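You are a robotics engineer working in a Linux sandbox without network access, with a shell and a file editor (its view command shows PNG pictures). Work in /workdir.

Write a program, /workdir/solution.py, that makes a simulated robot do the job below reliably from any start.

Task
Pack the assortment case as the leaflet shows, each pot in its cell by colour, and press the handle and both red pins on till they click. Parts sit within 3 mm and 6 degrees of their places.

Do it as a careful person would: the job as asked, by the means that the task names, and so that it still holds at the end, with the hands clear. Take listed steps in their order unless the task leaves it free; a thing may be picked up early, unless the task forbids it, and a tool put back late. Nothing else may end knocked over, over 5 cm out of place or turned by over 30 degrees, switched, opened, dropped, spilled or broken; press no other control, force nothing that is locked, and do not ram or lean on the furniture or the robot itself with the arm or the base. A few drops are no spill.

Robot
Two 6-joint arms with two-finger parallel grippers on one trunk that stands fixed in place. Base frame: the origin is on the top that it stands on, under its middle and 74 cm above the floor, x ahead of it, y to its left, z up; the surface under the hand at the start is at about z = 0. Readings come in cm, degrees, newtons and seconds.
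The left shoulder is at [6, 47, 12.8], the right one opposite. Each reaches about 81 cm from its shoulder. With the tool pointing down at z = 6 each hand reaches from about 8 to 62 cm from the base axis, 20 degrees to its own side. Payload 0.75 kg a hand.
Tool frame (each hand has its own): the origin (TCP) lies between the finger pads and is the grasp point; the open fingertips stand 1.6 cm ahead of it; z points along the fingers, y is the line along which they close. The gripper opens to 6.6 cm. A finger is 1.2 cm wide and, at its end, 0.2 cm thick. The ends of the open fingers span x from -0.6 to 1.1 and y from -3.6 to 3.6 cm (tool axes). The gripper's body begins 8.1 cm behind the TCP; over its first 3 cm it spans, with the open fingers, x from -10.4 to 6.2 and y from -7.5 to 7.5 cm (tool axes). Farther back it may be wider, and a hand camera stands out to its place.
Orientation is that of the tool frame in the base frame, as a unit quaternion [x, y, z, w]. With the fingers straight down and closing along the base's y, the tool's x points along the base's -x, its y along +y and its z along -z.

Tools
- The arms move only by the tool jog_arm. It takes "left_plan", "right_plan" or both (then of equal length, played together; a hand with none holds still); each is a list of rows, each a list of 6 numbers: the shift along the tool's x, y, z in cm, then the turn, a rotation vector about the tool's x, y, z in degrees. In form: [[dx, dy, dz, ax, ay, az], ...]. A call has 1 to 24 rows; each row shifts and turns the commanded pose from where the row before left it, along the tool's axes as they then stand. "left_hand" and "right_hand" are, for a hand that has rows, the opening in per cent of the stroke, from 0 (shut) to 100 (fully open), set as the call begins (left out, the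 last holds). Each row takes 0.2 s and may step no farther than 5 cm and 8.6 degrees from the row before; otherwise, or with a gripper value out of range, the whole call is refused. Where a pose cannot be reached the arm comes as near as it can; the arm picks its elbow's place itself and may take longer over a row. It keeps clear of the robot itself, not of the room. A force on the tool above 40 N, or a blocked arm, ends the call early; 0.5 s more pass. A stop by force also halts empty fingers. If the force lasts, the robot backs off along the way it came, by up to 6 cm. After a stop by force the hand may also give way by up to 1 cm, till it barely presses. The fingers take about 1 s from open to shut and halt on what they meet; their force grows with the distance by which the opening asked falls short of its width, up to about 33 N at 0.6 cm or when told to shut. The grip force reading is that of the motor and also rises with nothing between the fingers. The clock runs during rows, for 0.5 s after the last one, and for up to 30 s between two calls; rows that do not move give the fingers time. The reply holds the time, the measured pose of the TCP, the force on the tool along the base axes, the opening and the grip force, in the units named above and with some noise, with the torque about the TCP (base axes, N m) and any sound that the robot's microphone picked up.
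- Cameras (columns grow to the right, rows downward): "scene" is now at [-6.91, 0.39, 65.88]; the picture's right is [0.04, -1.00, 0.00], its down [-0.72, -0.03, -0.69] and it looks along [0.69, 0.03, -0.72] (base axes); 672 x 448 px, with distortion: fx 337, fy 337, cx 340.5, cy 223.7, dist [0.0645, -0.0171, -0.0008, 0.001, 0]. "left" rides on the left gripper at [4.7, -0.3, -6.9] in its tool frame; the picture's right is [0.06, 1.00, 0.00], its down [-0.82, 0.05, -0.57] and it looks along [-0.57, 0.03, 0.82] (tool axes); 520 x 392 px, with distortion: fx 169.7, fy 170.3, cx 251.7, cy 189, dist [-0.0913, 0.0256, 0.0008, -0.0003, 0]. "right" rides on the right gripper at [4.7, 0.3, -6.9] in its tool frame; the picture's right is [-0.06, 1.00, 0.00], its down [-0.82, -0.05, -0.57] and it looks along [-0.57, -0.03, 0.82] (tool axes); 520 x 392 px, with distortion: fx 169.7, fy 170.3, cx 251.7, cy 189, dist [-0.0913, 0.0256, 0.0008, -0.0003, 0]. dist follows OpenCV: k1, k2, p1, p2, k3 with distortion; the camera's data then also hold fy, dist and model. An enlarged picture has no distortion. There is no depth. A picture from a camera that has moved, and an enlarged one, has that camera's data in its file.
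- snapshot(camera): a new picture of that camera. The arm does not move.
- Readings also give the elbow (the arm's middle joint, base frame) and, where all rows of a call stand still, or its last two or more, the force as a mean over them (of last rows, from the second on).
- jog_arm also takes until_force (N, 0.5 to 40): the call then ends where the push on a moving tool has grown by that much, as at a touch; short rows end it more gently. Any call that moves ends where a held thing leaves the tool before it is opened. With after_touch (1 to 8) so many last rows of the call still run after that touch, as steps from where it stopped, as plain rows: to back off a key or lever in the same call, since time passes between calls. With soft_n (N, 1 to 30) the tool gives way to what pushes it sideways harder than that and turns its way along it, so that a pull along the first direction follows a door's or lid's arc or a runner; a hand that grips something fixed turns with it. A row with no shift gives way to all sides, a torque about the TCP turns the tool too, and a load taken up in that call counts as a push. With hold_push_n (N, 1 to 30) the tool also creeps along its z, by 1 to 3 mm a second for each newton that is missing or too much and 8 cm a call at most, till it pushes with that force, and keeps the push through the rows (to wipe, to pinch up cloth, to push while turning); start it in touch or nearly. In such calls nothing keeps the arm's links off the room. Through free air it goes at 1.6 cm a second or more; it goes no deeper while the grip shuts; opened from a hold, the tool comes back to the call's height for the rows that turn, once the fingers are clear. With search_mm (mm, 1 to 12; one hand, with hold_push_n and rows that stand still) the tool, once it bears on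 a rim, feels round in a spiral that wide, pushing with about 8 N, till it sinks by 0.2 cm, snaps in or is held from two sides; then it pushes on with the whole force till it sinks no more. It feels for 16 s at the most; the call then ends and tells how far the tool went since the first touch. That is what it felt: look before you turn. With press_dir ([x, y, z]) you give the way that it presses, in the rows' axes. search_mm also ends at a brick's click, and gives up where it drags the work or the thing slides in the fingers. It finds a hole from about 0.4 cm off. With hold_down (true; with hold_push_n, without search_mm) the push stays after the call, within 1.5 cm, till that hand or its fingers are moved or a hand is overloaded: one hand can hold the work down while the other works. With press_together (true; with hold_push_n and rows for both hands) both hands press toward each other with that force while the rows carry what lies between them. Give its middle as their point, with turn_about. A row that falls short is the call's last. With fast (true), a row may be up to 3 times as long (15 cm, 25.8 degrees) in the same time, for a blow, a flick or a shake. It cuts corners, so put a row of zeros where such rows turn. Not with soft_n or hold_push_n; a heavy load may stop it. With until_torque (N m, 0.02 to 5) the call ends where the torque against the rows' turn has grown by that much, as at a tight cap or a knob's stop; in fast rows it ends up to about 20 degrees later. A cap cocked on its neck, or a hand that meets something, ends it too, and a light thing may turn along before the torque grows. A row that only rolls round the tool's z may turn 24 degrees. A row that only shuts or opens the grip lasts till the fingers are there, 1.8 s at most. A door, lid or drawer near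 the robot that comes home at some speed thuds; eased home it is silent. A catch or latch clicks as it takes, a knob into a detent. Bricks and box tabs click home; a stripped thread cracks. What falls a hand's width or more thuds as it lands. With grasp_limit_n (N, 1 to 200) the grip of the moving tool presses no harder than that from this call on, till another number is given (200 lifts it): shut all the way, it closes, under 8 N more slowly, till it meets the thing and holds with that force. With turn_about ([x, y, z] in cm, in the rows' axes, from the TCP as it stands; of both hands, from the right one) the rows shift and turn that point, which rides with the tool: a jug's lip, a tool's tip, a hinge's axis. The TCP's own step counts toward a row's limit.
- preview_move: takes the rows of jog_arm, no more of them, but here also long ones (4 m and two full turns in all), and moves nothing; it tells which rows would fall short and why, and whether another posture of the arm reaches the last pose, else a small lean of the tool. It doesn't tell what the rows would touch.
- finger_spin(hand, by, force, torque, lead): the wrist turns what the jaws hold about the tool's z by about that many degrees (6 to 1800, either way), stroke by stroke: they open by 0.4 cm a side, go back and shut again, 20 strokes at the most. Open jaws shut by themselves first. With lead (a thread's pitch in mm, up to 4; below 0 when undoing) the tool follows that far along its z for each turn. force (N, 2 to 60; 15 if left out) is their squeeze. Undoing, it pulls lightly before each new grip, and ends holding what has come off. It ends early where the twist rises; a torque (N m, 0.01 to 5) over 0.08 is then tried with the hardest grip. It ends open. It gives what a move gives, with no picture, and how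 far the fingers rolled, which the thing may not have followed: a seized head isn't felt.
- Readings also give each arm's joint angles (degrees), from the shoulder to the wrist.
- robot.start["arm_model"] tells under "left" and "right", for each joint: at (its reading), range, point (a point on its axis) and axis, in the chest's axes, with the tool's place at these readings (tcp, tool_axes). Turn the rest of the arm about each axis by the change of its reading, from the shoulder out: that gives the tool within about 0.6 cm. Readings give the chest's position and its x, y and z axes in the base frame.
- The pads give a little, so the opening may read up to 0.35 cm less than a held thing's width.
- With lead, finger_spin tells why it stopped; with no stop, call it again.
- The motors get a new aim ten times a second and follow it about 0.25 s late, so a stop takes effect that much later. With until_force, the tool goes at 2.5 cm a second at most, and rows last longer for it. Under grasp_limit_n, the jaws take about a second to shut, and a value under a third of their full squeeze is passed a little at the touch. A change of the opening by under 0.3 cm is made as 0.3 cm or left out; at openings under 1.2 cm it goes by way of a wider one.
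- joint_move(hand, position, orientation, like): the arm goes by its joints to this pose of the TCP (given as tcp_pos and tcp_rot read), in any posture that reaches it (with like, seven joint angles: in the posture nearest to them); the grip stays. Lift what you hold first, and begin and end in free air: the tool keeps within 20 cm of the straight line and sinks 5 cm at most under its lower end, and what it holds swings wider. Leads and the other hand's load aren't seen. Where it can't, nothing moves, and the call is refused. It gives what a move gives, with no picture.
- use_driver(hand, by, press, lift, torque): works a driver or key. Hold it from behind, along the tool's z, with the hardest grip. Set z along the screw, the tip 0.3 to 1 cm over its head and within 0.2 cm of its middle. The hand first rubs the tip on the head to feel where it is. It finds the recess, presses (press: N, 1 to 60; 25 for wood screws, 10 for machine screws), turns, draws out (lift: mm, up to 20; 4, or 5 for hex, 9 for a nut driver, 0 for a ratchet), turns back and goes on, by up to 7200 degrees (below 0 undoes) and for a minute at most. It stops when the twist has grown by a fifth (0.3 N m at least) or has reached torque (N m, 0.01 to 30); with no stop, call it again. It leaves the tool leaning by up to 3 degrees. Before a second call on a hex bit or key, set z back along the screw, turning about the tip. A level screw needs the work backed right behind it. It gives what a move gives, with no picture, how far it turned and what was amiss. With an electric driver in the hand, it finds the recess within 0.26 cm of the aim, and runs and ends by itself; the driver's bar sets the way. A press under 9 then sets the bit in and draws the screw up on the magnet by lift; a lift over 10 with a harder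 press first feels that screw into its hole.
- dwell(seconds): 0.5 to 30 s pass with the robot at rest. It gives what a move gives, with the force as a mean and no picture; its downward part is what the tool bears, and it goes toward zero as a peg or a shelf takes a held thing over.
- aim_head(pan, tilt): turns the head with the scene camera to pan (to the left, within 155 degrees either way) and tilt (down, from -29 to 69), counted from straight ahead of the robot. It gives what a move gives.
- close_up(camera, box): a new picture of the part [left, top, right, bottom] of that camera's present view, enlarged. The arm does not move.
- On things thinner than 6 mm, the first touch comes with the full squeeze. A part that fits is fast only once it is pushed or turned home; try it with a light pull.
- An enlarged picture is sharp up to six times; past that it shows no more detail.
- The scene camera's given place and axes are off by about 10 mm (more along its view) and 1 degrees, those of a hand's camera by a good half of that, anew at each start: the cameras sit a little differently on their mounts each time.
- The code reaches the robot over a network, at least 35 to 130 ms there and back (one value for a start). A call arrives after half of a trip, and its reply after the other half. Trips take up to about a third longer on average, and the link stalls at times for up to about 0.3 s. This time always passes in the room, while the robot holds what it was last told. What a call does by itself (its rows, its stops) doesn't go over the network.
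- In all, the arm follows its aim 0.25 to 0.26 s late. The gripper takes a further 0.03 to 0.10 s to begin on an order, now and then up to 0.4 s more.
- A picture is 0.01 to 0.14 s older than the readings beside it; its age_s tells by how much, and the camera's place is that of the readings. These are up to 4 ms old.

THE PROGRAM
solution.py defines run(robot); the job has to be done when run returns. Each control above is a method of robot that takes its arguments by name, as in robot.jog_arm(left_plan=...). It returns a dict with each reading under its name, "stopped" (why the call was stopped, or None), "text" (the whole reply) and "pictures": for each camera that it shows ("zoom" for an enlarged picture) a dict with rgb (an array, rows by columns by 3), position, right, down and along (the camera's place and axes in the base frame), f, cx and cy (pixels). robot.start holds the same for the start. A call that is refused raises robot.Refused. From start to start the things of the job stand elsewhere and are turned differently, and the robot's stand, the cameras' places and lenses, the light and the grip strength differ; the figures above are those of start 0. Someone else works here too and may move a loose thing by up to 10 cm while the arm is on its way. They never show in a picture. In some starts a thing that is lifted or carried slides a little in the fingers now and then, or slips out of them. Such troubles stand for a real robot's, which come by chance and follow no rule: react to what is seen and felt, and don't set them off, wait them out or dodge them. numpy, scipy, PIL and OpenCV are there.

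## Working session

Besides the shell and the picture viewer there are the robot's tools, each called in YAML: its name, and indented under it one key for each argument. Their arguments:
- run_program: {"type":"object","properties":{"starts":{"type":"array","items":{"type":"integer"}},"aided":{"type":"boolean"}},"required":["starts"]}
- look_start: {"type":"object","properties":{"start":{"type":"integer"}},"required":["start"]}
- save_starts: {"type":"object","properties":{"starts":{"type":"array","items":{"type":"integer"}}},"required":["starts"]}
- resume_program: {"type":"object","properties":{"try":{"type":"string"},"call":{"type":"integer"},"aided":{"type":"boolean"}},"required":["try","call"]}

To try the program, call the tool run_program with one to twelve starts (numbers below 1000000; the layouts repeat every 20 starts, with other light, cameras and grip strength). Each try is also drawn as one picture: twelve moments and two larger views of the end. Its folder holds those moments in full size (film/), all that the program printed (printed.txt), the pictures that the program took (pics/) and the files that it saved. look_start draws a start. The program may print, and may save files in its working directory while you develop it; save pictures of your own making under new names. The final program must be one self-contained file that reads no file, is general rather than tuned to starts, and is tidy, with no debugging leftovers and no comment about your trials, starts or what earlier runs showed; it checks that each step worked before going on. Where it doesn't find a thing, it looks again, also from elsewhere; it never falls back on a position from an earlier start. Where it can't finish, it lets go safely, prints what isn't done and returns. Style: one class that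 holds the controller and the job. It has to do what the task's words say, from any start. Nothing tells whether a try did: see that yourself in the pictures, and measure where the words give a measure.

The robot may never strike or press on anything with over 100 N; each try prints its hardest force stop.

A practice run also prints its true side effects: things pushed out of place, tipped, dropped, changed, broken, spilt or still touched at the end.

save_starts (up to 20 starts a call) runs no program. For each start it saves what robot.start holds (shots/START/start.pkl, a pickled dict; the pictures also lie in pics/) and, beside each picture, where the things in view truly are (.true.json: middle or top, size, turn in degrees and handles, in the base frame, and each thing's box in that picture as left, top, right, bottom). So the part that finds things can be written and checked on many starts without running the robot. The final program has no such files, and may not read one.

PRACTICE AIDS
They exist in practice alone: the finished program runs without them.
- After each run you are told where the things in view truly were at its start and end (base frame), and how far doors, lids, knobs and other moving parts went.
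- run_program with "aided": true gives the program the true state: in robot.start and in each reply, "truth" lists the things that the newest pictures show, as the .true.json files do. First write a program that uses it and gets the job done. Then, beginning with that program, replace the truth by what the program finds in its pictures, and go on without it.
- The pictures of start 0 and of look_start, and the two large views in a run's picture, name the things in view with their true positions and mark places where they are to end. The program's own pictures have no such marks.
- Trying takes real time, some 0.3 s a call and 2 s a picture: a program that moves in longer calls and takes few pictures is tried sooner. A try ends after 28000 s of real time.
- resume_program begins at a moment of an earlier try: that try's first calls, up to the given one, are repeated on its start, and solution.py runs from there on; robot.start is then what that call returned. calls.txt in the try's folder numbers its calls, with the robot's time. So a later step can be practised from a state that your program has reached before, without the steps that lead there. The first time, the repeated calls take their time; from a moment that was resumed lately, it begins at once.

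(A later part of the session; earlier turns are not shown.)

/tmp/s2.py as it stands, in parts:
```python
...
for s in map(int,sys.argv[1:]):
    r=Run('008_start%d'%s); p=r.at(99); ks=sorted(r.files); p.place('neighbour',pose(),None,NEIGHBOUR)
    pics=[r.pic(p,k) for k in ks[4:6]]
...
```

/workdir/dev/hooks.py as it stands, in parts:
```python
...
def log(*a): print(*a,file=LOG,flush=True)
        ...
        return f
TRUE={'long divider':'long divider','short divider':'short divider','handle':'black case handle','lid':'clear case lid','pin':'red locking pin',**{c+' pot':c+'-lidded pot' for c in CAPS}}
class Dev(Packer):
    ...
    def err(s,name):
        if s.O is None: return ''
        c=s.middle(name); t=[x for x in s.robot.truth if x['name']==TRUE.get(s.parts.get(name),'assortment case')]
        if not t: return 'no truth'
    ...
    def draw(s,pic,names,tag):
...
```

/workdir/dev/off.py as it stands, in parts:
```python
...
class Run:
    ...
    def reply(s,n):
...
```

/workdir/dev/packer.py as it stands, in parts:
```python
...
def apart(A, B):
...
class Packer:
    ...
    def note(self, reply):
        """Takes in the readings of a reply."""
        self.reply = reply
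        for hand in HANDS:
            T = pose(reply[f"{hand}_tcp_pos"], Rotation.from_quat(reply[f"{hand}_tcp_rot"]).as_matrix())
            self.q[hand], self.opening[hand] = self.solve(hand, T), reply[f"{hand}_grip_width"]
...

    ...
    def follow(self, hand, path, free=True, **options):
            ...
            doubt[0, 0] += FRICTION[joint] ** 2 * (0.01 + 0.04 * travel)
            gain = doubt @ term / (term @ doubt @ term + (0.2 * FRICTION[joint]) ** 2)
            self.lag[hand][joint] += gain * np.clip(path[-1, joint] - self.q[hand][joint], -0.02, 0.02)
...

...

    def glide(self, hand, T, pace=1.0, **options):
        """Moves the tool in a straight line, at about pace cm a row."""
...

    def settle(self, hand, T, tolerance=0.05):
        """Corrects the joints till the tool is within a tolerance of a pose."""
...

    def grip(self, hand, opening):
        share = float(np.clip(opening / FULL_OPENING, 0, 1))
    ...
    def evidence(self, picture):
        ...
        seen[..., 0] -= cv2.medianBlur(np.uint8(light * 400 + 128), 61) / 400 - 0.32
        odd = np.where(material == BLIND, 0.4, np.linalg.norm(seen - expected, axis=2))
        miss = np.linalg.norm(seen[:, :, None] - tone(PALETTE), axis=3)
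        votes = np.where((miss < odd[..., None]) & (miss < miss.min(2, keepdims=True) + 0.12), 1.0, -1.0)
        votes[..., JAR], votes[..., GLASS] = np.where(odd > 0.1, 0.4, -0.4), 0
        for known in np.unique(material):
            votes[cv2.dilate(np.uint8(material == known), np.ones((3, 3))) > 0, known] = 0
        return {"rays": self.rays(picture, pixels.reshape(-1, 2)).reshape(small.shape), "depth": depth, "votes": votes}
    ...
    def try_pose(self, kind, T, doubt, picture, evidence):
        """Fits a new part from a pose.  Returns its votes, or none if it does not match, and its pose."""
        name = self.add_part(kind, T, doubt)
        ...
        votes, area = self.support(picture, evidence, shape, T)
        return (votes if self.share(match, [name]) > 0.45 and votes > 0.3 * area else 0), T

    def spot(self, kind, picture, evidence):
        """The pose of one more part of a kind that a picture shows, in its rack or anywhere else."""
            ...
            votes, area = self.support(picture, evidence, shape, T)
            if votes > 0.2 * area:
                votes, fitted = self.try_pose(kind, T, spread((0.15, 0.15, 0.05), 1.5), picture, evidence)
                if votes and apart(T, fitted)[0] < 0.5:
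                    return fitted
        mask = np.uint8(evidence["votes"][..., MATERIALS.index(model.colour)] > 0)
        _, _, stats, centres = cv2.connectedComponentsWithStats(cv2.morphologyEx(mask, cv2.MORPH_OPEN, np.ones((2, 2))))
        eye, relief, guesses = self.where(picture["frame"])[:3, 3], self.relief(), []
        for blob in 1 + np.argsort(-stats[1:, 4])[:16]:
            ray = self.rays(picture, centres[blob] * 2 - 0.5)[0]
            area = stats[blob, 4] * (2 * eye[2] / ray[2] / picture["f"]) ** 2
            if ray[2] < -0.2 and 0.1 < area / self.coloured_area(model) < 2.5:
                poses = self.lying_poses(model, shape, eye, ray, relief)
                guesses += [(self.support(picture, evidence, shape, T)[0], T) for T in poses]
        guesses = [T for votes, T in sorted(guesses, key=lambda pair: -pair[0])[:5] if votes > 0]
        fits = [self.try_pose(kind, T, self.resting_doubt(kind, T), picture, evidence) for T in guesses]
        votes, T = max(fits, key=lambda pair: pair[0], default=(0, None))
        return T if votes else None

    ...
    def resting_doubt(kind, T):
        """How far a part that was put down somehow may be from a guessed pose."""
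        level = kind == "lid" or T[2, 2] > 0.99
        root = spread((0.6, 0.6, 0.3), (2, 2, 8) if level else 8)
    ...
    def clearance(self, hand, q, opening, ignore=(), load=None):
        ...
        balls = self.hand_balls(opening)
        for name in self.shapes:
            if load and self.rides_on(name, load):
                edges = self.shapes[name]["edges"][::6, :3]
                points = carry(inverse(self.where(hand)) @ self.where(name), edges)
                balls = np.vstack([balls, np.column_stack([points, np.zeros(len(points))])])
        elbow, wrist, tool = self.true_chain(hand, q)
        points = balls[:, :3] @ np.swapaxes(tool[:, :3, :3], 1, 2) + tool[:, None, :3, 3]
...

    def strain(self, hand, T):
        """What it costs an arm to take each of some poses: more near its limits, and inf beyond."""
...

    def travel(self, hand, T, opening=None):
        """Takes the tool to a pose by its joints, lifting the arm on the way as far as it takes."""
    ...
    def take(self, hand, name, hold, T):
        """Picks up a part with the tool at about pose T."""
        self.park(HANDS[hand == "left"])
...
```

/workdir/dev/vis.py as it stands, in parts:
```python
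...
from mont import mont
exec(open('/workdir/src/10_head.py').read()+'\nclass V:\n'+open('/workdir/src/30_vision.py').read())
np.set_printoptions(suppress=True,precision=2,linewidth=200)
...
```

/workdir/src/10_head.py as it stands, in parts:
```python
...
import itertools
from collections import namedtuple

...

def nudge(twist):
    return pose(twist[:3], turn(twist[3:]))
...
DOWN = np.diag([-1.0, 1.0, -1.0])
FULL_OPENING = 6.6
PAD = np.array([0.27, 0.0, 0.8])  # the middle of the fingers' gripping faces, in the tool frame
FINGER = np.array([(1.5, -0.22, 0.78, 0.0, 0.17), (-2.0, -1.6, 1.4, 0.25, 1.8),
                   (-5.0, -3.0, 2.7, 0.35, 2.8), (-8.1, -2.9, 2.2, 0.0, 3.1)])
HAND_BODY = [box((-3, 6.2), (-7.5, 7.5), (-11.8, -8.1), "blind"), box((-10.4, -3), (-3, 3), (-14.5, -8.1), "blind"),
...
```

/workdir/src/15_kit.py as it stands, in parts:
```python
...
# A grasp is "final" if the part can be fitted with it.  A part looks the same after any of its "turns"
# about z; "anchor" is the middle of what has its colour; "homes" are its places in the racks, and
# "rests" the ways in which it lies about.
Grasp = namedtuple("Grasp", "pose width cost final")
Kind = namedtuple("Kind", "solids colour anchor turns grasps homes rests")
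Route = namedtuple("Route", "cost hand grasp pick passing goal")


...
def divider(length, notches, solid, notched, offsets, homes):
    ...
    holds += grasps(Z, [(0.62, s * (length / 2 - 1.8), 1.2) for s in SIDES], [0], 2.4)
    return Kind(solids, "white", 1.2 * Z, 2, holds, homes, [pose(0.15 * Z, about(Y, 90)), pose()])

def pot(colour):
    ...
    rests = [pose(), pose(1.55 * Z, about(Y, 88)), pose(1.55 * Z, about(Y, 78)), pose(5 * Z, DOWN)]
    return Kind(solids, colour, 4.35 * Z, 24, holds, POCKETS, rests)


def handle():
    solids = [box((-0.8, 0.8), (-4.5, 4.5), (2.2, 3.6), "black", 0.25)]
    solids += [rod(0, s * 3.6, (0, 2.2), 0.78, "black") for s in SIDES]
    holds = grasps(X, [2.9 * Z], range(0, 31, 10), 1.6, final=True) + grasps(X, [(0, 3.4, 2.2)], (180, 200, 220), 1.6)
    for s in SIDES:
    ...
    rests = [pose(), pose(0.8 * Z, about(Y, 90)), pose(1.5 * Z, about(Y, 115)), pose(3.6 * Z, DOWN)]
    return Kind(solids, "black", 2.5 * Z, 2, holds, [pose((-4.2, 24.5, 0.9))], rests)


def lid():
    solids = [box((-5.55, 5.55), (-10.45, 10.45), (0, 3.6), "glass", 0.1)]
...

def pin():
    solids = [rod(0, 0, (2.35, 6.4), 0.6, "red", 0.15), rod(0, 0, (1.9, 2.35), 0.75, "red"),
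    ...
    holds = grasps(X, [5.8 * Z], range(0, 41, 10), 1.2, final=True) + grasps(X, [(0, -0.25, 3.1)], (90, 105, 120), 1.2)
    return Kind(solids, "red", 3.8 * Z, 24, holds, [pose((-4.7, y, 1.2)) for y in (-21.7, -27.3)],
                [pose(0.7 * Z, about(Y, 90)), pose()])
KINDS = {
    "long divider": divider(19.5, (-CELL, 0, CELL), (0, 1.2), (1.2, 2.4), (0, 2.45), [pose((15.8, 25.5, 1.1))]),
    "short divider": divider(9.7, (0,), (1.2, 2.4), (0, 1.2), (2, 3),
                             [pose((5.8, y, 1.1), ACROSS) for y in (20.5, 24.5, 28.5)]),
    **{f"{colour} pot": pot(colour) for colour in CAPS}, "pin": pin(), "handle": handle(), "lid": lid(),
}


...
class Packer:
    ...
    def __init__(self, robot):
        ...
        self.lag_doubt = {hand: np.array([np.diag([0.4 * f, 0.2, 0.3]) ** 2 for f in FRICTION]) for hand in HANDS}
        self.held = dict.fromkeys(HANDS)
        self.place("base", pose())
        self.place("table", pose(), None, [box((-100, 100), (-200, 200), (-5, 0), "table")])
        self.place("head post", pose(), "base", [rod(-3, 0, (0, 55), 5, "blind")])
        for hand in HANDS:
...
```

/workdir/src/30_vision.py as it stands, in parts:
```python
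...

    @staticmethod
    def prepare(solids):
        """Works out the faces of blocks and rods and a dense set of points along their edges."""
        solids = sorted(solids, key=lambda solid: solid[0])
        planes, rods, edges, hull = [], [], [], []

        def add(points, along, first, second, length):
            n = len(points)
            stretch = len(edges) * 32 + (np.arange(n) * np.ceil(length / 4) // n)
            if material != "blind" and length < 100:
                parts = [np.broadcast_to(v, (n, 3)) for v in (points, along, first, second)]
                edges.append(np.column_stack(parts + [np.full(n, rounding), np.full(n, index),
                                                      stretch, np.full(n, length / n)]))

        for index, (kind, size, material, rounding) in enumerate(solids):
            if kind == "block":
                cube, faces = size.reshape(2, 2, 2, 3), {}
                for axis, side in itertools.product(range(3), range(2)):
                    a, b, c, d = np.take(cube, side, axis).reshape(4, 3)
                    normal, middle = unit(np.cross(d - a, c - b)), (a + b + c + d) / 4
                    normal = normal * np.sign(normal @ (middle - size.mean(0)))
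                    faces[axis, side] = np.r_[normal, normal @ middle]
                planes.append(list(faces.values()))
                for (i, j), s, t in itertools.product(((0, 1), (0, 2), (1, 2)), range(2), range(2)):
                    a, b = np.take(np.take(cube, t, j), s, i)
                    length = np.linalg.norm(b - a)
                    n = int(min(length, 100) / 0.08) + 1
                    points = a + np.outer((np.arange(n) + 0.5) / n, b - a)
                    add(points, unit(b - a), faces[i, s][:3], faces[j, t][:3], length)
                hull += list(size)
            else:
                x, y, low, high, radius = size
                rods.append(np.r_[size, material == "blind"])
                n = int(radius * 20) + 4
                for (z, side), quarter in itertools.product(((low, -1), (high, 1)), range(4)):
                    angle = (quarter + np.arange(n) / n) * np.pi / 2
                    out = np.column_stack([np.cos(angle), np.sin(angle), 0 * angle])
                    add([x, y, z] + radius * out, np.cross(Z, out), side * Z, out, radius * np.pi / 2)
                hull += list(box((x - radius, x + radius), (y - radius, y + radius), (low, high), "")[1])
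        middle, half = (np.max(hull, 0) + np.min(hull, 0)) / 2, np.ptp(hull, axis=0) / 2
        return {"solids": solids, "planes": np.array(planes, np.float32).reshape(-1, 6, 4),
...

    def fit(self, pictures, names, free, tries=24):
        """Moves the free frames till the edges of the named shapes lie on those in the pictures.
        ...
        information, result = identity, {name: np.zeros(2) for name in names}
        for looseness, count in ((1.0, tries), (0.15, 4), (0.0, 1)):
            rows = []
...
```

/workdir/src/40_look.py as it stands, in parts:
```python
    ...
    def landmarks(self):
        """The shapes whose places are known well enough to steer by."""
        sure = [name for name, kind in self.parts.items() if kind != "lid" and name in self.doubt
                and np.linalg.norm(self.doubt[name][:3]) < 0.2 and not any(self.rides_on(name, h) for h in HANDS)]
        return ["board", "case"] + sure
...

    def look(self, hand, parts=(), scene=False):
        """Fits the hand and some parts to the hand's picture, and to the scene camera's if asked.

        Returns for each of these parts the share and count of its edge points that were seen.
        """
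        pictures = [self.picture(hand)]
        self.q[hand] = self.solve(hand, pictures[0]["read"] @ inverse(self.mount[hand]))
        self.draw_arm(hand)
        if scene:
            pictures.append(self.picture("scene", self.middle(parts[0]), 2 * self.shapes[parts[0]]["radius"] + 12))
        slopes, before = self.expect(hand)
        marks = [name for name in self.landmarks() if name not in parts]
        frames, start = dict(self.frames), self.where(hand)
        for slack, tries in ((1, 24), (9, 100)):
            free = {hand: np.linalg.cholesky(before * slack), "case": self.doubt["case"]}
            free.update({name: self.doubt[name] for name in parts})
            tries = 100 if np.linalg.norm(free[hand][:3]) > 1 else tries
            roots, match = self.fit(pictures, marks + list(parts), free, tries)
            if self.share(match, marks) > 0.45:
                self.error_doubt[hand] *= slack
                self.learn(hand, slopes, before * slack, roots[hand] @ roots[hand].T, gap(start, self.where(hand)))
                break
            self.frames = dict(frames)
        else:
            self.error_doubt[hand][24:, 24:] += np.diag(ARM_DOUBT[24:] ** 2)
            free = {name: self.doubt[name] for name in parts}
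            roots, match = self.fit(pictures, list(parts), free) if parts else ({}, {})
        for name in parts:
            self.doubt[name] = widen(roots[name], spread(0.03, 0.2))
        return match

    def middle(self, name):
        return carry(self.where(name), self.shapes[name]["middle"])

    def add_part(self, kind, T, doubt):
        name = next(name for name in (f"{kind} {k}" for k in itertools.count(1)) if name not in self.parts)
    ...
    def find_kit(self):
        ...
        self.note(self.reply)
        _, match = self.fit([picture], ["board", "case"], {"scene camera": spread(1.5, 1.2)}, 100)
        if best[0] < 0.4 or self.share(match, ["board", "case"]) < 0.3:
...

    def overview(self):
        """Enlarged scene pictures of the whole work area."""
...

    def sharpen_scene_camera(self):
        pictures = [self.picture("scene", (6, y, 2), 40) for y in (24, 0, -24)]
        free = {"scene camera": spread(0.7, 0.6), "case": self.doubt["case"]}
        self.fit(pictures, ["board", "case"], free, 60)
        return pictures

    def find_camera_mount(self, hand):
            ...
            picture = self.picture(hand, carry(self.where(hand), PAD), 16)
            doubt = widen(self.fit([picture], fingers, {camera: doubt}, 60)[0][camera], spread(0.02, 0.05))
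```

View /tmp/a.png

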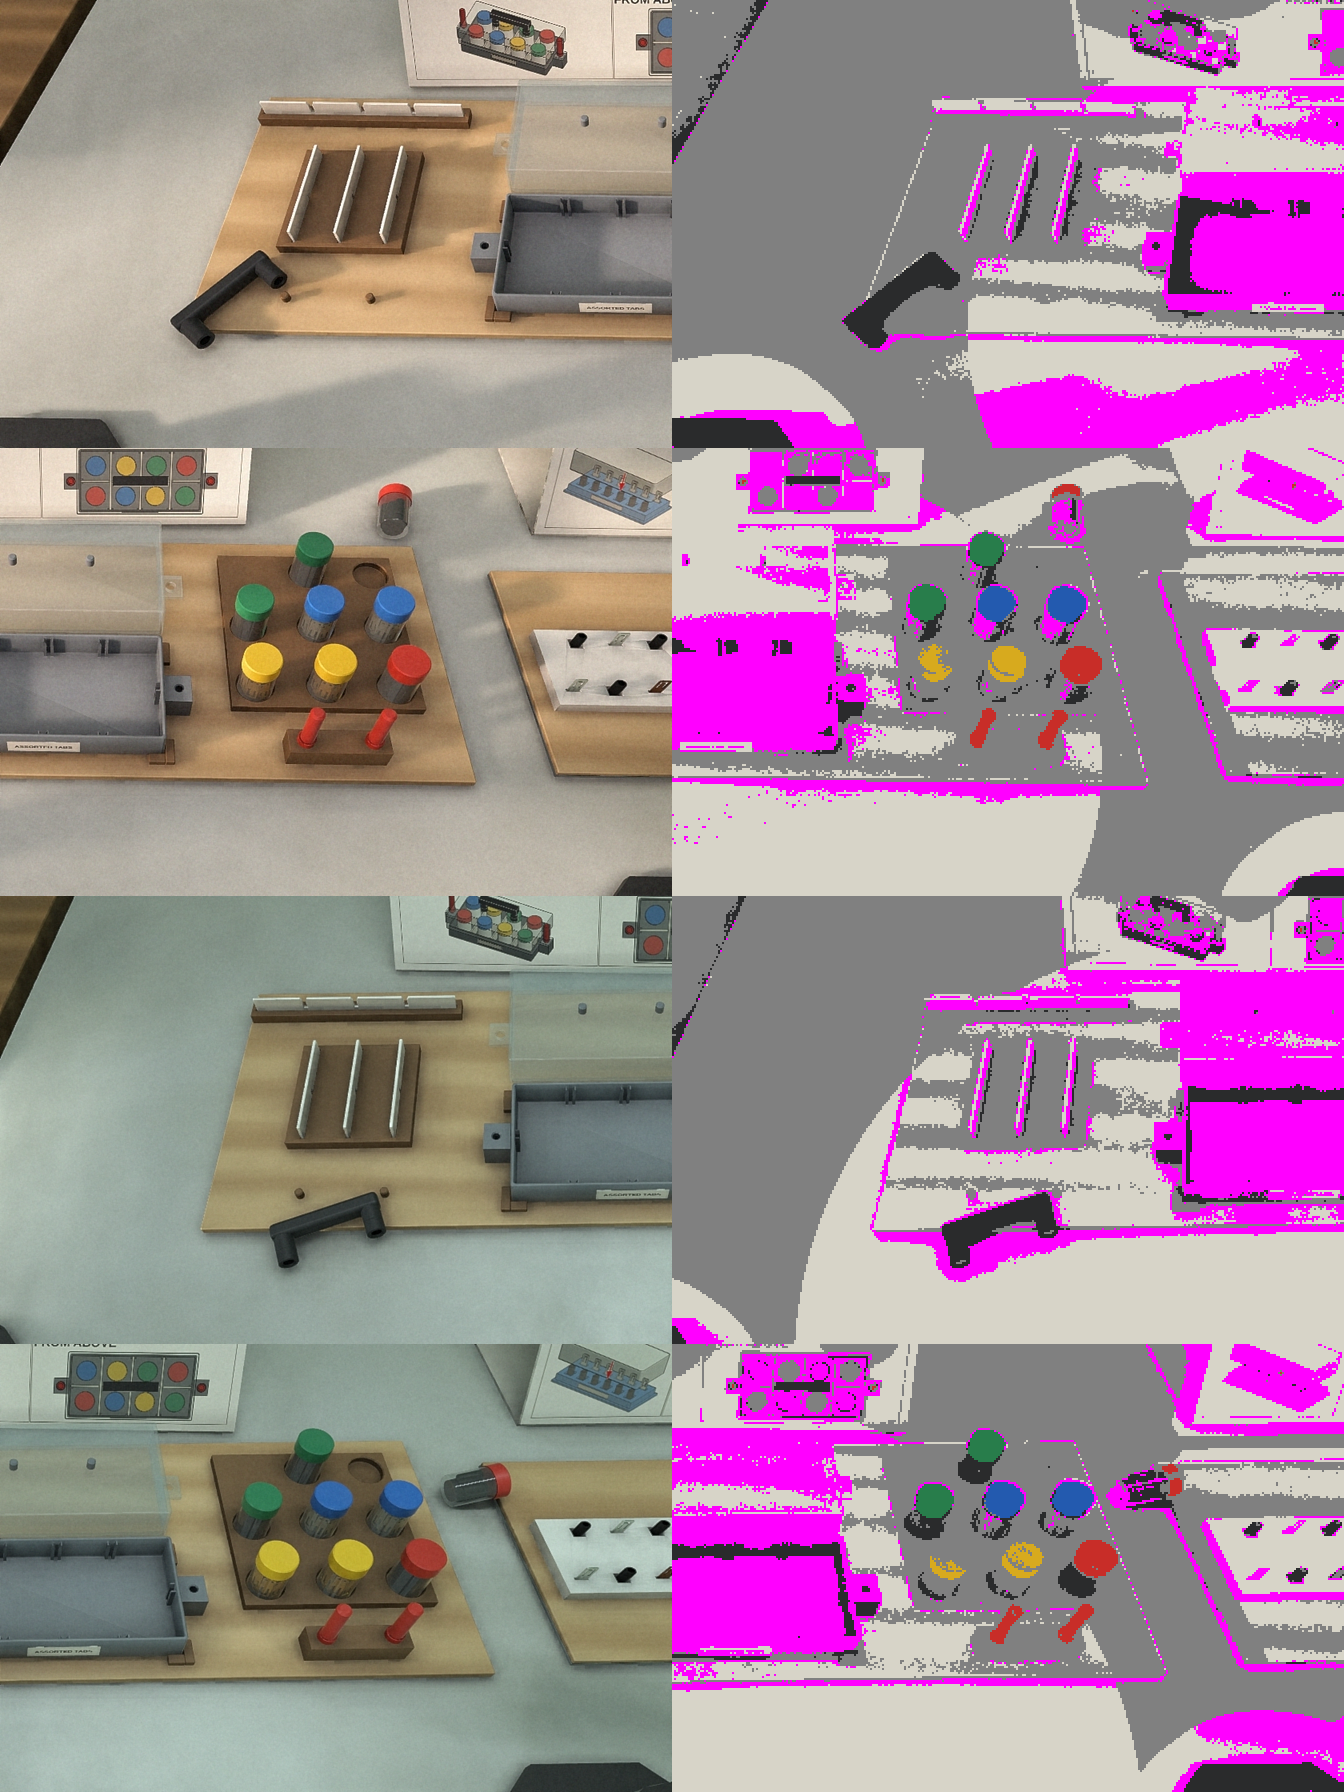

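```bash
cd /workdir; python3 - <<'E'
s=open('src/15_kit.py').read()
s=s.replace('[rod(-3, 0, (0, 55), 5, "blind")]','[rod(-2.5, 0, (0, 3), 5.5, "blind"), rod(-5, 0, (3, 40), 3, "blind")]')
open('src/15_kit.py','w').write(s)
s=open('src/45_search.py').read()
s=s.replace('''        odd = np.where(material == BLIND, 0.4, np.linalg.norm(seen - expected, axis=2))
''','''        odd = np.where(material == BLIND, np.linalg.norm(seen[..., 1:], axis=2), np.linalg.norm(seen - expected, axis=2))
''')
s=s.replace('''        for known in np.unique(material):
''','''        votes[(material == BLIND) & (odd < 0.6)] = 0
        for known in np.unique(material):
''')
s=s.replace('''        return (votes if self.share(match, [name]) > 0.45 and votes > 0.3 * area else 0), T
''','''        share, vivid = self.share(match, [name]), KINDS[kind].colour in CAPS
        sound = share > 0.5 and votes > 0.3 * area or share > 0.7 and not vivid
        return sound * (max(votes, 0) + 4 * match[name][0]), T
''')
s=s.replace('''            if votes > 0.2 * area:
                votes, fitted = self.try_pose(kind, T, spread((0.15, 0.15, 0.05), 1.5), picture, evidence)
                if votes and apart(T, fitted)[0] < 0.5:
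''','''            if area and (votes > 0.2 * area or model.colour not in CAPS):
                score, fitted = self.try_pose(kind, T, spread((0.15, 0.15, 0.05), 1.5), picture, evidence)
                if score and apart(T, fitted)[0] < 0.5:
''')
s=s.replace('Returns its votes, or none if it does not match, and its pose.','Returns a score, which is 0 if it does not match, and its pose.')
s=s.replace('''        votes, T = max(fits, key=lambda pair: pair[0], default=(0, None))
        return T if votes else None''','''        score, T = max(fits, key=lambda pair: pair[0], default=(0, None))
        return T if score else None''')
open('src/45_search.py','w').write(s)
E
cat src/[1-8]*.py > dev/packer.py; time python3 /tmp/s.py 1 2 3 5 7 8 9 14 | cut -c1-110;  sed -i "s/ks=sorted(r.files); p.place/ks=sorted(r.files); p.robot.k=ks[6]-1; p.read_leaflet(); p.place/" /tmp/s2.py; python3 /tmp/s2.py 8 9 | grep -v pot
```

```text
1 ['blue', 'yellow', 'green', 'red', 'red', 'blue', 'yellow', 'green'] [23.9  -8.54  4.35]
   red pot 2 [ -5.08 -29.26   3.93] err [-6.48  1.44  0.33] tilt 90/0 t 0.5
   MISSING pin 0.6357824802398682
   handle 1 [-4.66 32.49  1.7 ] err [-0.06 -0.01 -0.  ] tilt 87/90 t 0.5
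2 ['blue', 'yellow', 'green', 'red', 'red', 'blue', 'yellow', 'green'] [ 24.21 -15.1    4.35]
   red pot 1 [ -5.31 -29.16   4.09] err [-6.61 11.04  2.09] tilt 90/78 t 0.5
   red pot 2 [ -3.   -20.54   3.78] err [-4.3  19.66  1.78] tilt 91/78 t 0.9
   MISSING pin 0.5059430599212646
   handle 1 [-9.19 29.2   1.47] err [ 0.11  0.2  -0.33] tilt 180/180 t 0.6
3 ['blue', 'yellow', 'green', 'red', 'red', 'blue', 'yellow', 'green'] [24.58 -6.48  4.35]
   red pot 1 [ -1.93 -35.91   3.19] err [ 0.17 -0.11 -0.21] tilt 1/0 t 0.4
   blue pot 2 [  7.36 -36.09   3.14] err [ 0.16 -0.19 -0.26] tilt 2/0 t 0.5
   handle 1 [-8.77 18.85  1.24] err [ 0.13  0.15 -0.16] tilt 81/82 t 0.4
5 ['blue', 'yellow', 'green', 'red', 'red', 'blue', 'yellow', 'green'] [23.2  -9.09  4.35]
   handle 1 [-7.65 19.91  1.27] err [ 0.05  0.21 -0.23] tilt 100/118 t 0.4
7 ['blue', 'yellow', 'green', 'red', 'red', 'blue', 'yellow', 'green'] [23.36 -8.62  4.35]
   red pot 2 [ -5.31 -29.25   3.62] err [-6.71  1.45  0.02] tilt 90/0 t 0.5
   MISSING pin 0.5448272228240967
   handle 1 [-7.66 25.15  1.34] err [ 0.04  0.05 -0.36] tilt 88/90 t 0.3
8 ['blue', 'yellow', 'green', 'red', 'red', 'blue', 'yellow', 'green'] [24.86 -3.61  4.35]
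   red pot 2 [ -5.03 -29.21   4.28] err [-6.43  1.49  0.68] tilt 91/0 t 0.6
   MISSING pin 0.5477516651153564
   handle 1 [-3.99 27.15  1.59] err [ 0.01  0.05 -0.11] tilt 89/90 t 0.4
   MISSING lid 8.211710453033447
9 ['blue', 'yellow', 'green', 'red', 'red', 'blue', 'yellow', 'green'] [ 24.06 -15.03   4.35]
   red pot 2 [ -5.05 -29.3    4.12] err [-8.85 11.    2.12] tilt 91/78 t 0.8
   MISSING yellow pot 0.5456271171569824
   MISSING blue pot 0.6734566688537598
   MISSING pin 0.41893482208251953
   handle 1 [-4.7  28.49  1.47] err [ 0.2   0.19 -0.23] tilt 86/90 t 0.4
14 ['blue', 'yellow', 'green', 'red', 'red', 'blue', 'yellow', 'green'] [24.22 -8.37  4.35]
   red pot 2 [ -5.26 -29.23   4.03] err [-6.66  1.47  0.43] tilt 91/0 t 0.5
   green pot 2 [ 23.2  -23.48   1.81] err [-0.2   0.12  0.21] tilt 91/88 t 0.5
   MISSING pin 0.4685325622558594
   handle 1 [-2.23 31.49  1.17] err [ 0.27  0.39 -0.53] tilt 88/90 t 0.4
8 short divider [ 5.8 20.5] 85.0 237 [67 68] (np.float64(92.0), np.int64(242)) [0.08 1.45]
8 short divider [ 5.8 24.5] -71.0 263 [58 61] (np.float64(-52.0), np.int64(260)) [0.05 0.9 ]
8 short divider [ 5.8 28.5] -99.0 289 [59 63] (np.float64(-81.0), np.int64(279)) [0.07 1.34]
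8 pin [ -4.7 -21.7] 70.0 164 [57 77] (np.float64(75.0), np.int64(159)) [0.04 1.1 ]
8 pin [ -4.7 -27.3] 70.0 170 [57 81] (np.float64(69.0), np.int64(171)) [0.04 0.98]
8 lid [12.8  0. ] 47.0 47 [ 0 49] (np.float64(49.0), np.int64(49)) [0.17 0.31]
9 short divider [ 5.8 20.5] -59.0 261 [59 63] (np.float64(-36.0), np.int64(258)) [0.07 0.98]
9 short divider [ 5.8 24.5] -124.0 282 [57 61] (np.float64(-101.0), np.int64(285)) [0.07 1.01]
9 short divider [ 5.8 28.5] -64.0 310 [60 62] (np.float64(-33.0), np.int64(307)) [0.08 1.05]
9 pin [ -4.7 -21.7] 35.0 161 [51 80] (np.float64(34.0), np.int64(162)) [0.06 1.1 ]
9 pin [ -4.7 -27.3] 63.0 171 [54 81] (np.float64(63.0), np.int64(171)) [0.04 0.76]
9 lid [12.8  0. ] 20.0 48 [41 49] (np.float64(20.0), np.int64(48)) [0.05 0.65]
real	0m38.497s
user	0m59.117s
sys	0m2.570s
```

View /tmp/a.png

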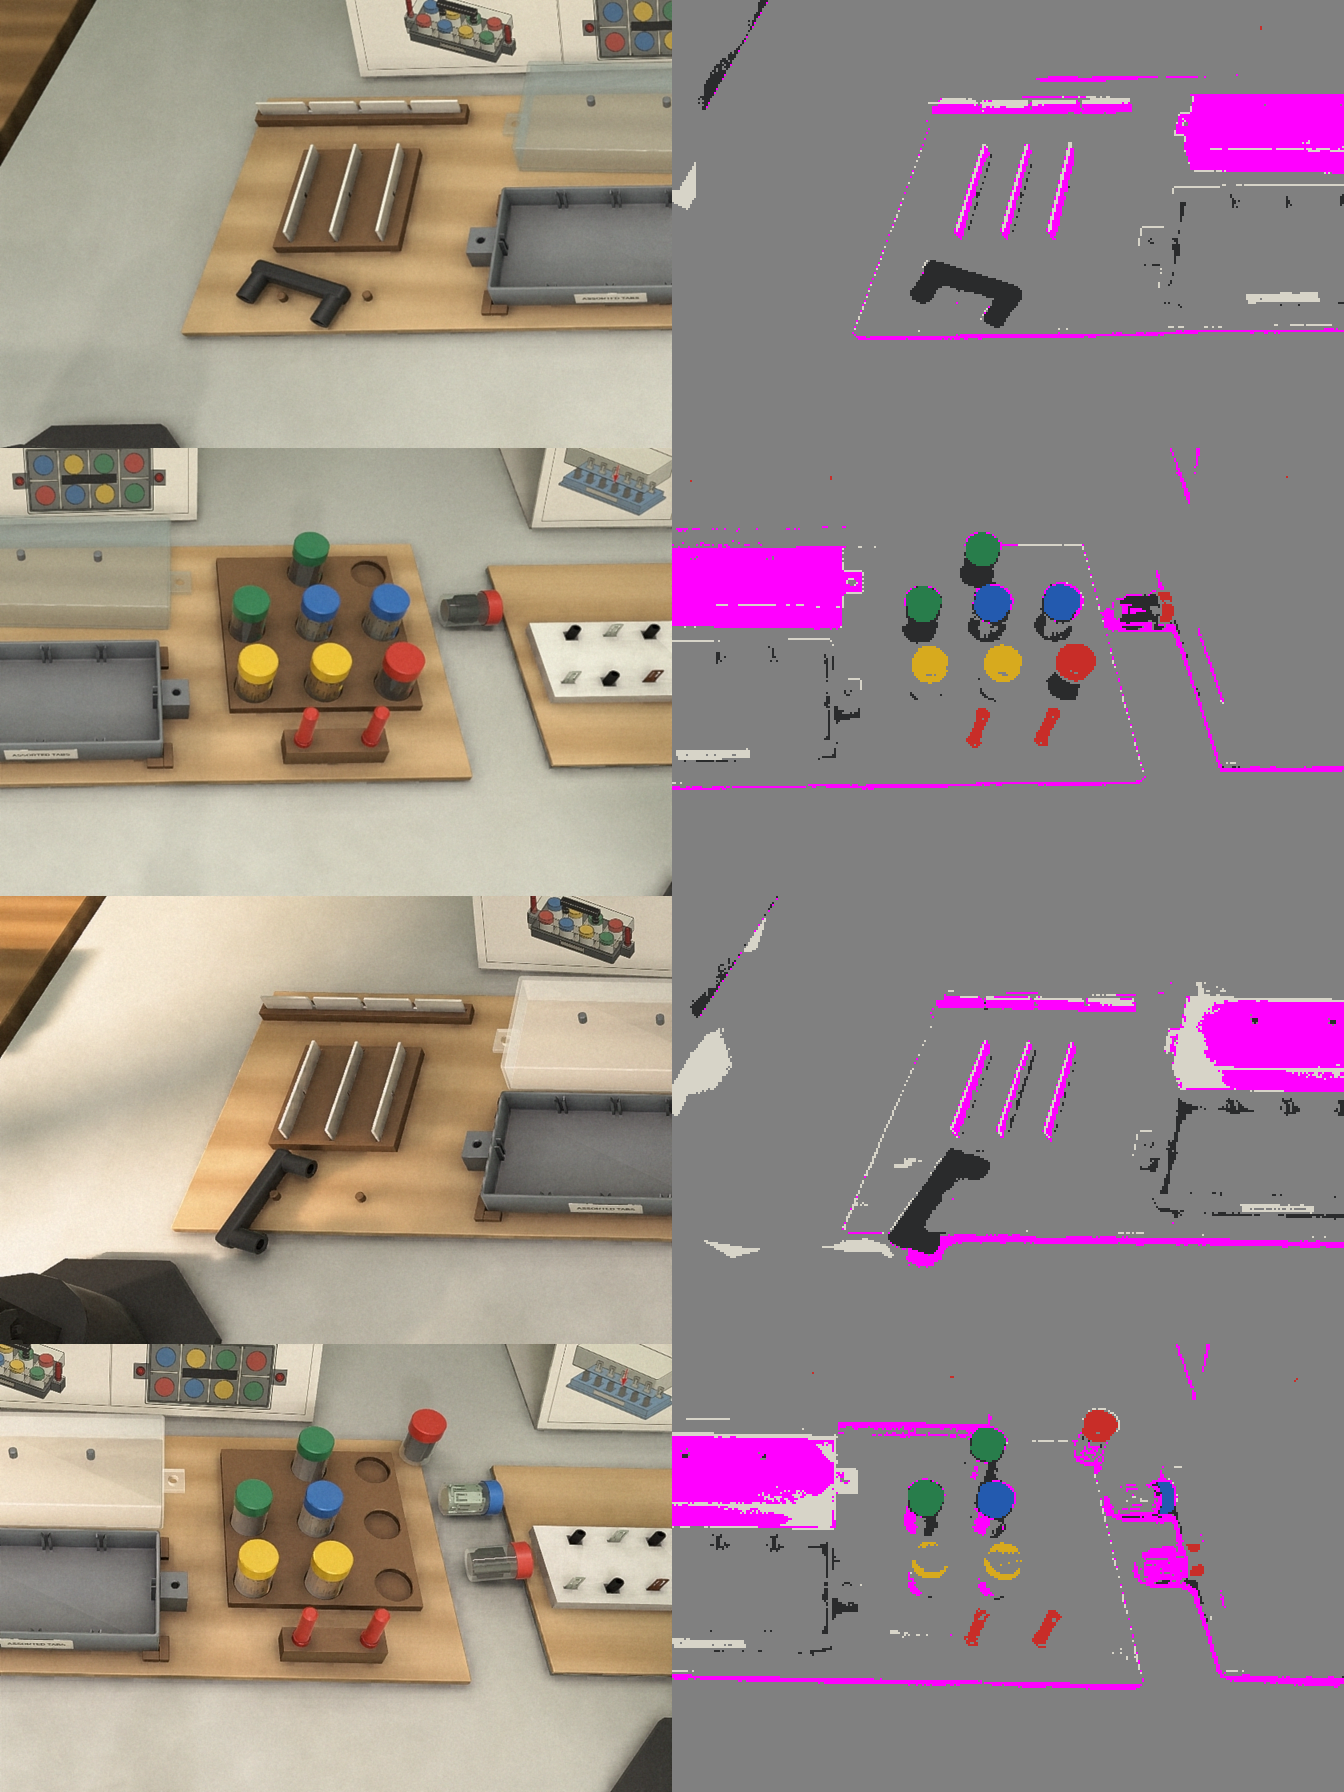

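```bash
cd /workdir; python3 - <<'E'
s=open('src/45_search.py').read()
s=s.replace('''        miss = np.linalg.norm(seen[:, :, None] - tone(PALETTE), axis=3)
''','''        miss = np.linalg.norm(seen[:, :, None] - tone(PALETTE), axis=3)
        for k, strength in itertools.product(map(MATERIALS.index, CAPS), (0.65, 1.3)):
            shade = tone(PALETTE[k]) * (1, strength, strength)
            miss[..., k] = np.minimum(miss[..., k], np.linalg.norm((seen - shade) * (0.5, 1, 1), axis=2))
''')
s=s.replace('''        votes[(material == BLIND) & (odd < 0.6)] = 0
''','''        specks = cv2.morphologyEx(seen[..., 0], cv2.MORPH_BLACKHAT, np.ones((13, 13))) > 0.08
        votes[..., MATERIALS.index("case")] = np.where(specks & (np.linalg.norm(seen[..., 1:], axis=2) < 0.25), 1, -1)
        votes[(material == BLIND) & (odd < 0.5)] = 0
''')
i=s.index('    def spot('); j=s.index('        mask = np.uint8(')
s=s[:i]+'''    def spot_at_home(self, kind, picture, evidence):
        """The pose of one more part of a kind that a picture shows in its rack."""
        model, shape = KINDS[kind], self.prepare(KINDS[kind].solids)
        for T in model.homes:
            votes, area = self.support(picture, evidence, shape, T)
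            free = all(np.linalg.norm(self.where(name)[:3, 3] - T[:3, 3]) > 1.5 for name in self.parts)
            if free and area and (votes > 0.2 * area or model.colour not in CAPS):
                score, fitted = self.try_pose(kind, T, spread((0.15, 0.15, 0.05), 1.5), picture, evidence)
                if score and apart(T, fitted)[0] < 0.5:
                    return fitted

    def spot_loose(self, kind, picture, evidence):
        """The pose of one more part of a kind that a picture shows, wherever it lies."""
        model, shape = KINDS[kind], self.prepare(KINDS[kind].solids)
'''+s[j:]
s=s.replace('''        for blob in 1 + np.argsort(-stats[1:, 4])[:16]:
            ray = self.rays(picture, centres[blob] * 2 - 0.5)[0]
            area = stats[blob, 4] * (2 * eye[2] / ray[2] / picture["f"]) ** 2
            if ray[2] < -0.2 and 0.1 < area / self.coloured_area(model) < 2.5:
                poses = self.lying_poses(model, shape, eye, ray, relief)
''','''        rays = self.rays(picture, centres * 2 - 0.5)
        misfit = np.abs(np.log(stats[:, 4] * (2 * eye[2] / rays[:, 2] / picture["f"]) ** 2 / model.area + 1e-9))
        for blob in np.argsort(misfit)[:12]:
            if blob and rays[blob, 2] < -0.2 and misfit[blob] < 1.8:
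                poses = self.lying_poses(model, shape, eye, rays[blob], relief)
''')
i=s.index('    @staticmethod\n    def coloured_area'); j=s.index('    @staticmethod\n    def resting_doubt')
s=s[:i]+s[j:]
s=s.replace('level = kind == "lid" or T[2, 2] > 0.99','level = T[2, 2] > 0.99')
s=s.replace('sound = share > 0.5 and votes > 0.3 * area or','sound = share > 0.5 and votes > 0.4 * area or')
s+='''
    def missing(self):
        return list((self.kit - Counter(self.parts.values())).elements())

    def gather(self, pictures):
        """Adds to the model the missing parts that some pictures show: first those in the racks."""
        for picture in pictures:
            evidence = self.evidence(picture)
            for kind in self.missing():
                T = self.spot_at_home(kind, picture, evidence)
                if T is not None:
                    self.add_part(kind, T, spread(0.1, 1))
        for picture in pictures:
            for kind in self.missing():
                T = self.spot_loose(kind, picture, self.evidence(picture))
                if T is not None and picture["frame"] == "scene camera":
                    closer = self.picture("scene", carry(T, KINDS[kind].anchor), 30)
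                    T = self.spot_loose(kind, closer, self.evidence(closer))
                if T is not None:
                    self.add_part(kind, T, self.resting_doubt(kind, T))

    def search(self, kind=None):
        """Looks for missing parts with the scene camera; for one of the given kind, also with the hands."""
        for hand in HANDS:
            self.park(hand)
        self.gather([self.picture("scene", (4, y, 0), 58) for y in (-28, 28, 0)])
        if kind in self.missing():
            self.gather([self.picture("scene")])
        for x, y in ((8, 28), (8, -28), (4, 8), (4, -8), (-12, 18), (-12, -18)):
            if kind not in self.missing():
                return
            hand = HANDS[y < 0]
            self.travel(hand, self.viewpoint(hand, pose((x, y, 0)), 18), FULL_OPENING)
            self.look(hand)
            self.gather([self.picture(hand)])
            self.park(hand)
'''
open('src/45_search.py','w').write(s)

s=open('src/10_head.py').read()
s=s.replace('from collections import namedtuple','from collections import Counter, namedtuple')
s=s.replace('''def nudge(''','''def backed(T, distance):
    """Tool poses drawn back from a grasp, as steeply as the gap between the fingers allows."""
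    T = np.array(T)
    T[..., :3, 3] += distance * unit(Z - T[..., 2, 1, None] * T[..., :3, 1])
    return T


def nudge(''')
open('src/10_head.py','w').write(s)

s=open('src/15_kit.py').read()
s=s.replace('"solids colour anchor turns','"solids colour anchor area turns')
s=s.replace('''"anchor" is the middle of what has its colour; "homes" are its places in the racks, and
# "rests" the ways in which it lies about.''','''"anchor" and "area" are the middle and size of the patch that has its colour; "homes" are its
# places in the racks, and "rests" the ways in which it lies about.''')
s=s.replace('"white", 1.2 * Z, 2,','"white", 1.2 * Z, 2 * length, 2,').replace('colour, 4.35 * Z, 24','colour, 4.35 * Z, 6, 24').replace('"black", 2.5 * Z, 2,','"black", 2.5 * Z, 22, 2,').replace('"red", 3.8 * Z, 24','"red", 3.8 * Z, 6, 24')
i=s.index('def lid()'); j=s.index('def pin()')
s=s[:i]+'''def lid(with_handle):
    solids = [box((-5.55, 5.55), (-10.45, 10.45), (0, 3.6), "glass", 0.1)]
    solids += [box((-1.3, 1.3), (s * 10.45, s * 12.5), (0, 0.5), "glass") for s in SIDES]
    if with_handle:
        holds = grasps(X, [6.5 * Z], range(0, 31, 10), 1.6, final=True)
        return Kind(solids + handle_solids(3.6), "black", 6.1 * Z, 22, 2, holds, [], [pose()])
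    solids += [rod(0, s * 3.6, (3.6, 4.5), 0.4, "case", 0.06) for s in SIDES]
    return Kind(solids, "case", np.array([0, 3.6, 4.1]), 0.9, 2, [], [pose((12.8, 0, 0.9))], [pose()])


'''+s[j:]
s=s.replace('''def handle():
    solids = [box((-0.8, 0.8), (-4.5, 4.5), (2.2, 3.6), "black", 0.25)]
    solids += [rod(0, s * 3.6, (0, 2.2), 0.78, "black") for s in SIDES]
''','''def handle_solids(z):
    legs = [rod(0, s * 3.6, (z, z + 2.2), 0.78, "black") for s in SIDES]
    return legs + [box((-0.8, 0.8), (-4.5, 4.5), (z + 2.2, z + 3.6), "black", 0.25)]


def handle():
''').replace('return Kind(solids, "black", 2.5 * Z','return Kind(handle_solids(0), "black", 2.5 * Z')
s=s.replace('''"pin": pin(), "handle": handle(), "lid": lid(),
''','''"pin": pin(),
    "handle": handle(), "lid": lid(False), "lid with handle": lid(True),
''')
s=s.replace('''Route = namedtuple("Route", "cost hand grasp pick passing goal")
''','''# A site is a pose in a named frame.  A route takes a part to a site, by way of a meeting of the hands or not.
Site = namedtuple("Site", "frame pose")
Route = namedtuple("Route", "cost hand grasp pick meeting site final")
''')
s=s.replace('''        self.held = dict.fromkeys(HANDS)
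''','''        self.held, self.grasp, self.clicked = dict.fromkeys(HANDS), {}, False
        self.kit, self.seated = Counter(), {}
''')
open('src/15_kit.py','w').write(s)

s=open('src/40_look.py').read()
i=s.index('    def overview(self)'); j=s.index('    def sharpen_scene_camera')
s=s[:i]+s[j:]
s=s.replace('''        self.fit(pictures, ["board", "case"], free, 60)
        return pictures
''','''        self.fit(pictures, ["board", "case"], free, 60)
''')
i=s.index('    def look(self'); j=s.index('    def middle(')
s=s[:i]+'''    def look(self, hand, parts=(), scene=False):
        """Fits the hand and some parts to the hand's picture, and to the scene camera's if asked.

        Returns those of the parts that were seen; the others keep their poses.
        """
        pictures = [self.picture(hand)]
        self.q[hand] = self.solve(hand, pictures[0]["read"] @ inverse(self.mount[hand]))
        self.draw_arm(hand)
        if scene:
            pictures.append(self.picture("scene", self.middle(parts[0]), 2 * self.shapes[parts[0]]["radius"] + 12))
        slopes, before = self.expect(hand)
        names = [name for name in self.landmarks() if name not in parts] + list(parts)
        fixed = [name for name in names if name != self.held[hand]]
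        frames, start = dict(self.frames), self.where(hand)
        for slack in (1, 9):
            free = {hand: np.linalg.cholesky(before * slack), "case": self.doubt["case"]}
            free.update({name: self.doubt[name] for name in parts})
            roots, match = self.fit(pictures, names, free)
            if self.share(match, fixed) > 0.45:
                self.error_doubt[hand] *= slack
                self.learn(hand, slopes, before * slack, roots[hand] @ roots[hand].T, gap(start, self.where(hand)))
                break
            self.frames = dict(frames)
        else:
            self.error_doubt[hand][24:, 24:] += np.diag(ARM_DOUBT[24:] ** 2)
            roots, match = self.fit(pictures, list(parts), {name: self.doubt[name] for name in parts}) if parts else ({}, {})
        seen = [name for name in parts if self.share(match, [name]) > 0.45]
        for name in parts:
            if name in seen:
                self.doubt[name] = widen(roots[name], spread(0.03, 0.2))
            else:
                self.frames[name] = frames[name]
        return seen

'''+s[j:]
s=s.replace('''self.fit([picture], ["board", "case"], {"scene camera": spread(1.5, 1.2)}, 100)''','''self.fit([picture], ["board", "case"], {"scene camera": spread(1.5, 1.2)})''').replace('free, 60)','free)').replace('{camera: doubt}, 60)','{camera: doubt})')
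s=s.replace('''if kind != "lid" and name in self.doubt
                and np.linalg.norm(self.doubt[name][:3]) < 0.2 and not any(self.rides_on(name, h) for h in HANDS)]''','''if "lid" not in kind and name not in self.held.values()
                and np.linalg.norm(self.doubt[name][:3]) < 0.2]''')
open('src/40_look.py','w').write(s)

s=open('src/30_vision.py').read()
s=s.replace('def fit(self, pictures, names, free, tries=24):','def fit(self, pictures, names, free):')
s=s.replace('''        for looseness, count in ((1.0, tries), (0.15, 4), (0.0, 1)):''','''        tries = int(np.clip(80 * np.linalg.norm(root), 24, 90))
        for looseness, count in ((1.0, tries), (0.15, 4), (0.0, 1)):''')
open('src/30_vision.py','w').write(s)

s=open('src/20_arm.py').read()
s=s.replace('''        self.reply = reply
''','''        self.reply = reply
        self.clicked |= "click" in reply.get("text", "").lower()
''')
s=s.replace('(0.2 * FRICTION[joint]) ** 2)','np.radians(0.12) ** 2)')
i=s.index('    def settle('); j=s.index('    def grip(')
s=s[:i]+'''    def settle(self, hand, T, tolerance=0.07):
        """Brings the tool to within a tolerance of a pose, across; the last bit by the wrist alone."""
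        for _ in range(5):
            here, goal = self.where(hand), self.joints_for(hand, T)
            error = np.r_[T[:3, 3] - here[:3, 3], here[:3, :3] @ gap(here, T)[3:]]
            near = abs(error[2]) < 0.25 and np.degrees(np.linalg.norm(error[3:])) < 1.3
            if near and np.hypot(*error[:2]) < tolerance and np.degrees(abs(error[5])) < 6 * tolerance:
                return
            if near and np.hypot(*error[:2]) < 0.25:
                weights = np.array([1, 1, 0.2, 2, 2, 8])
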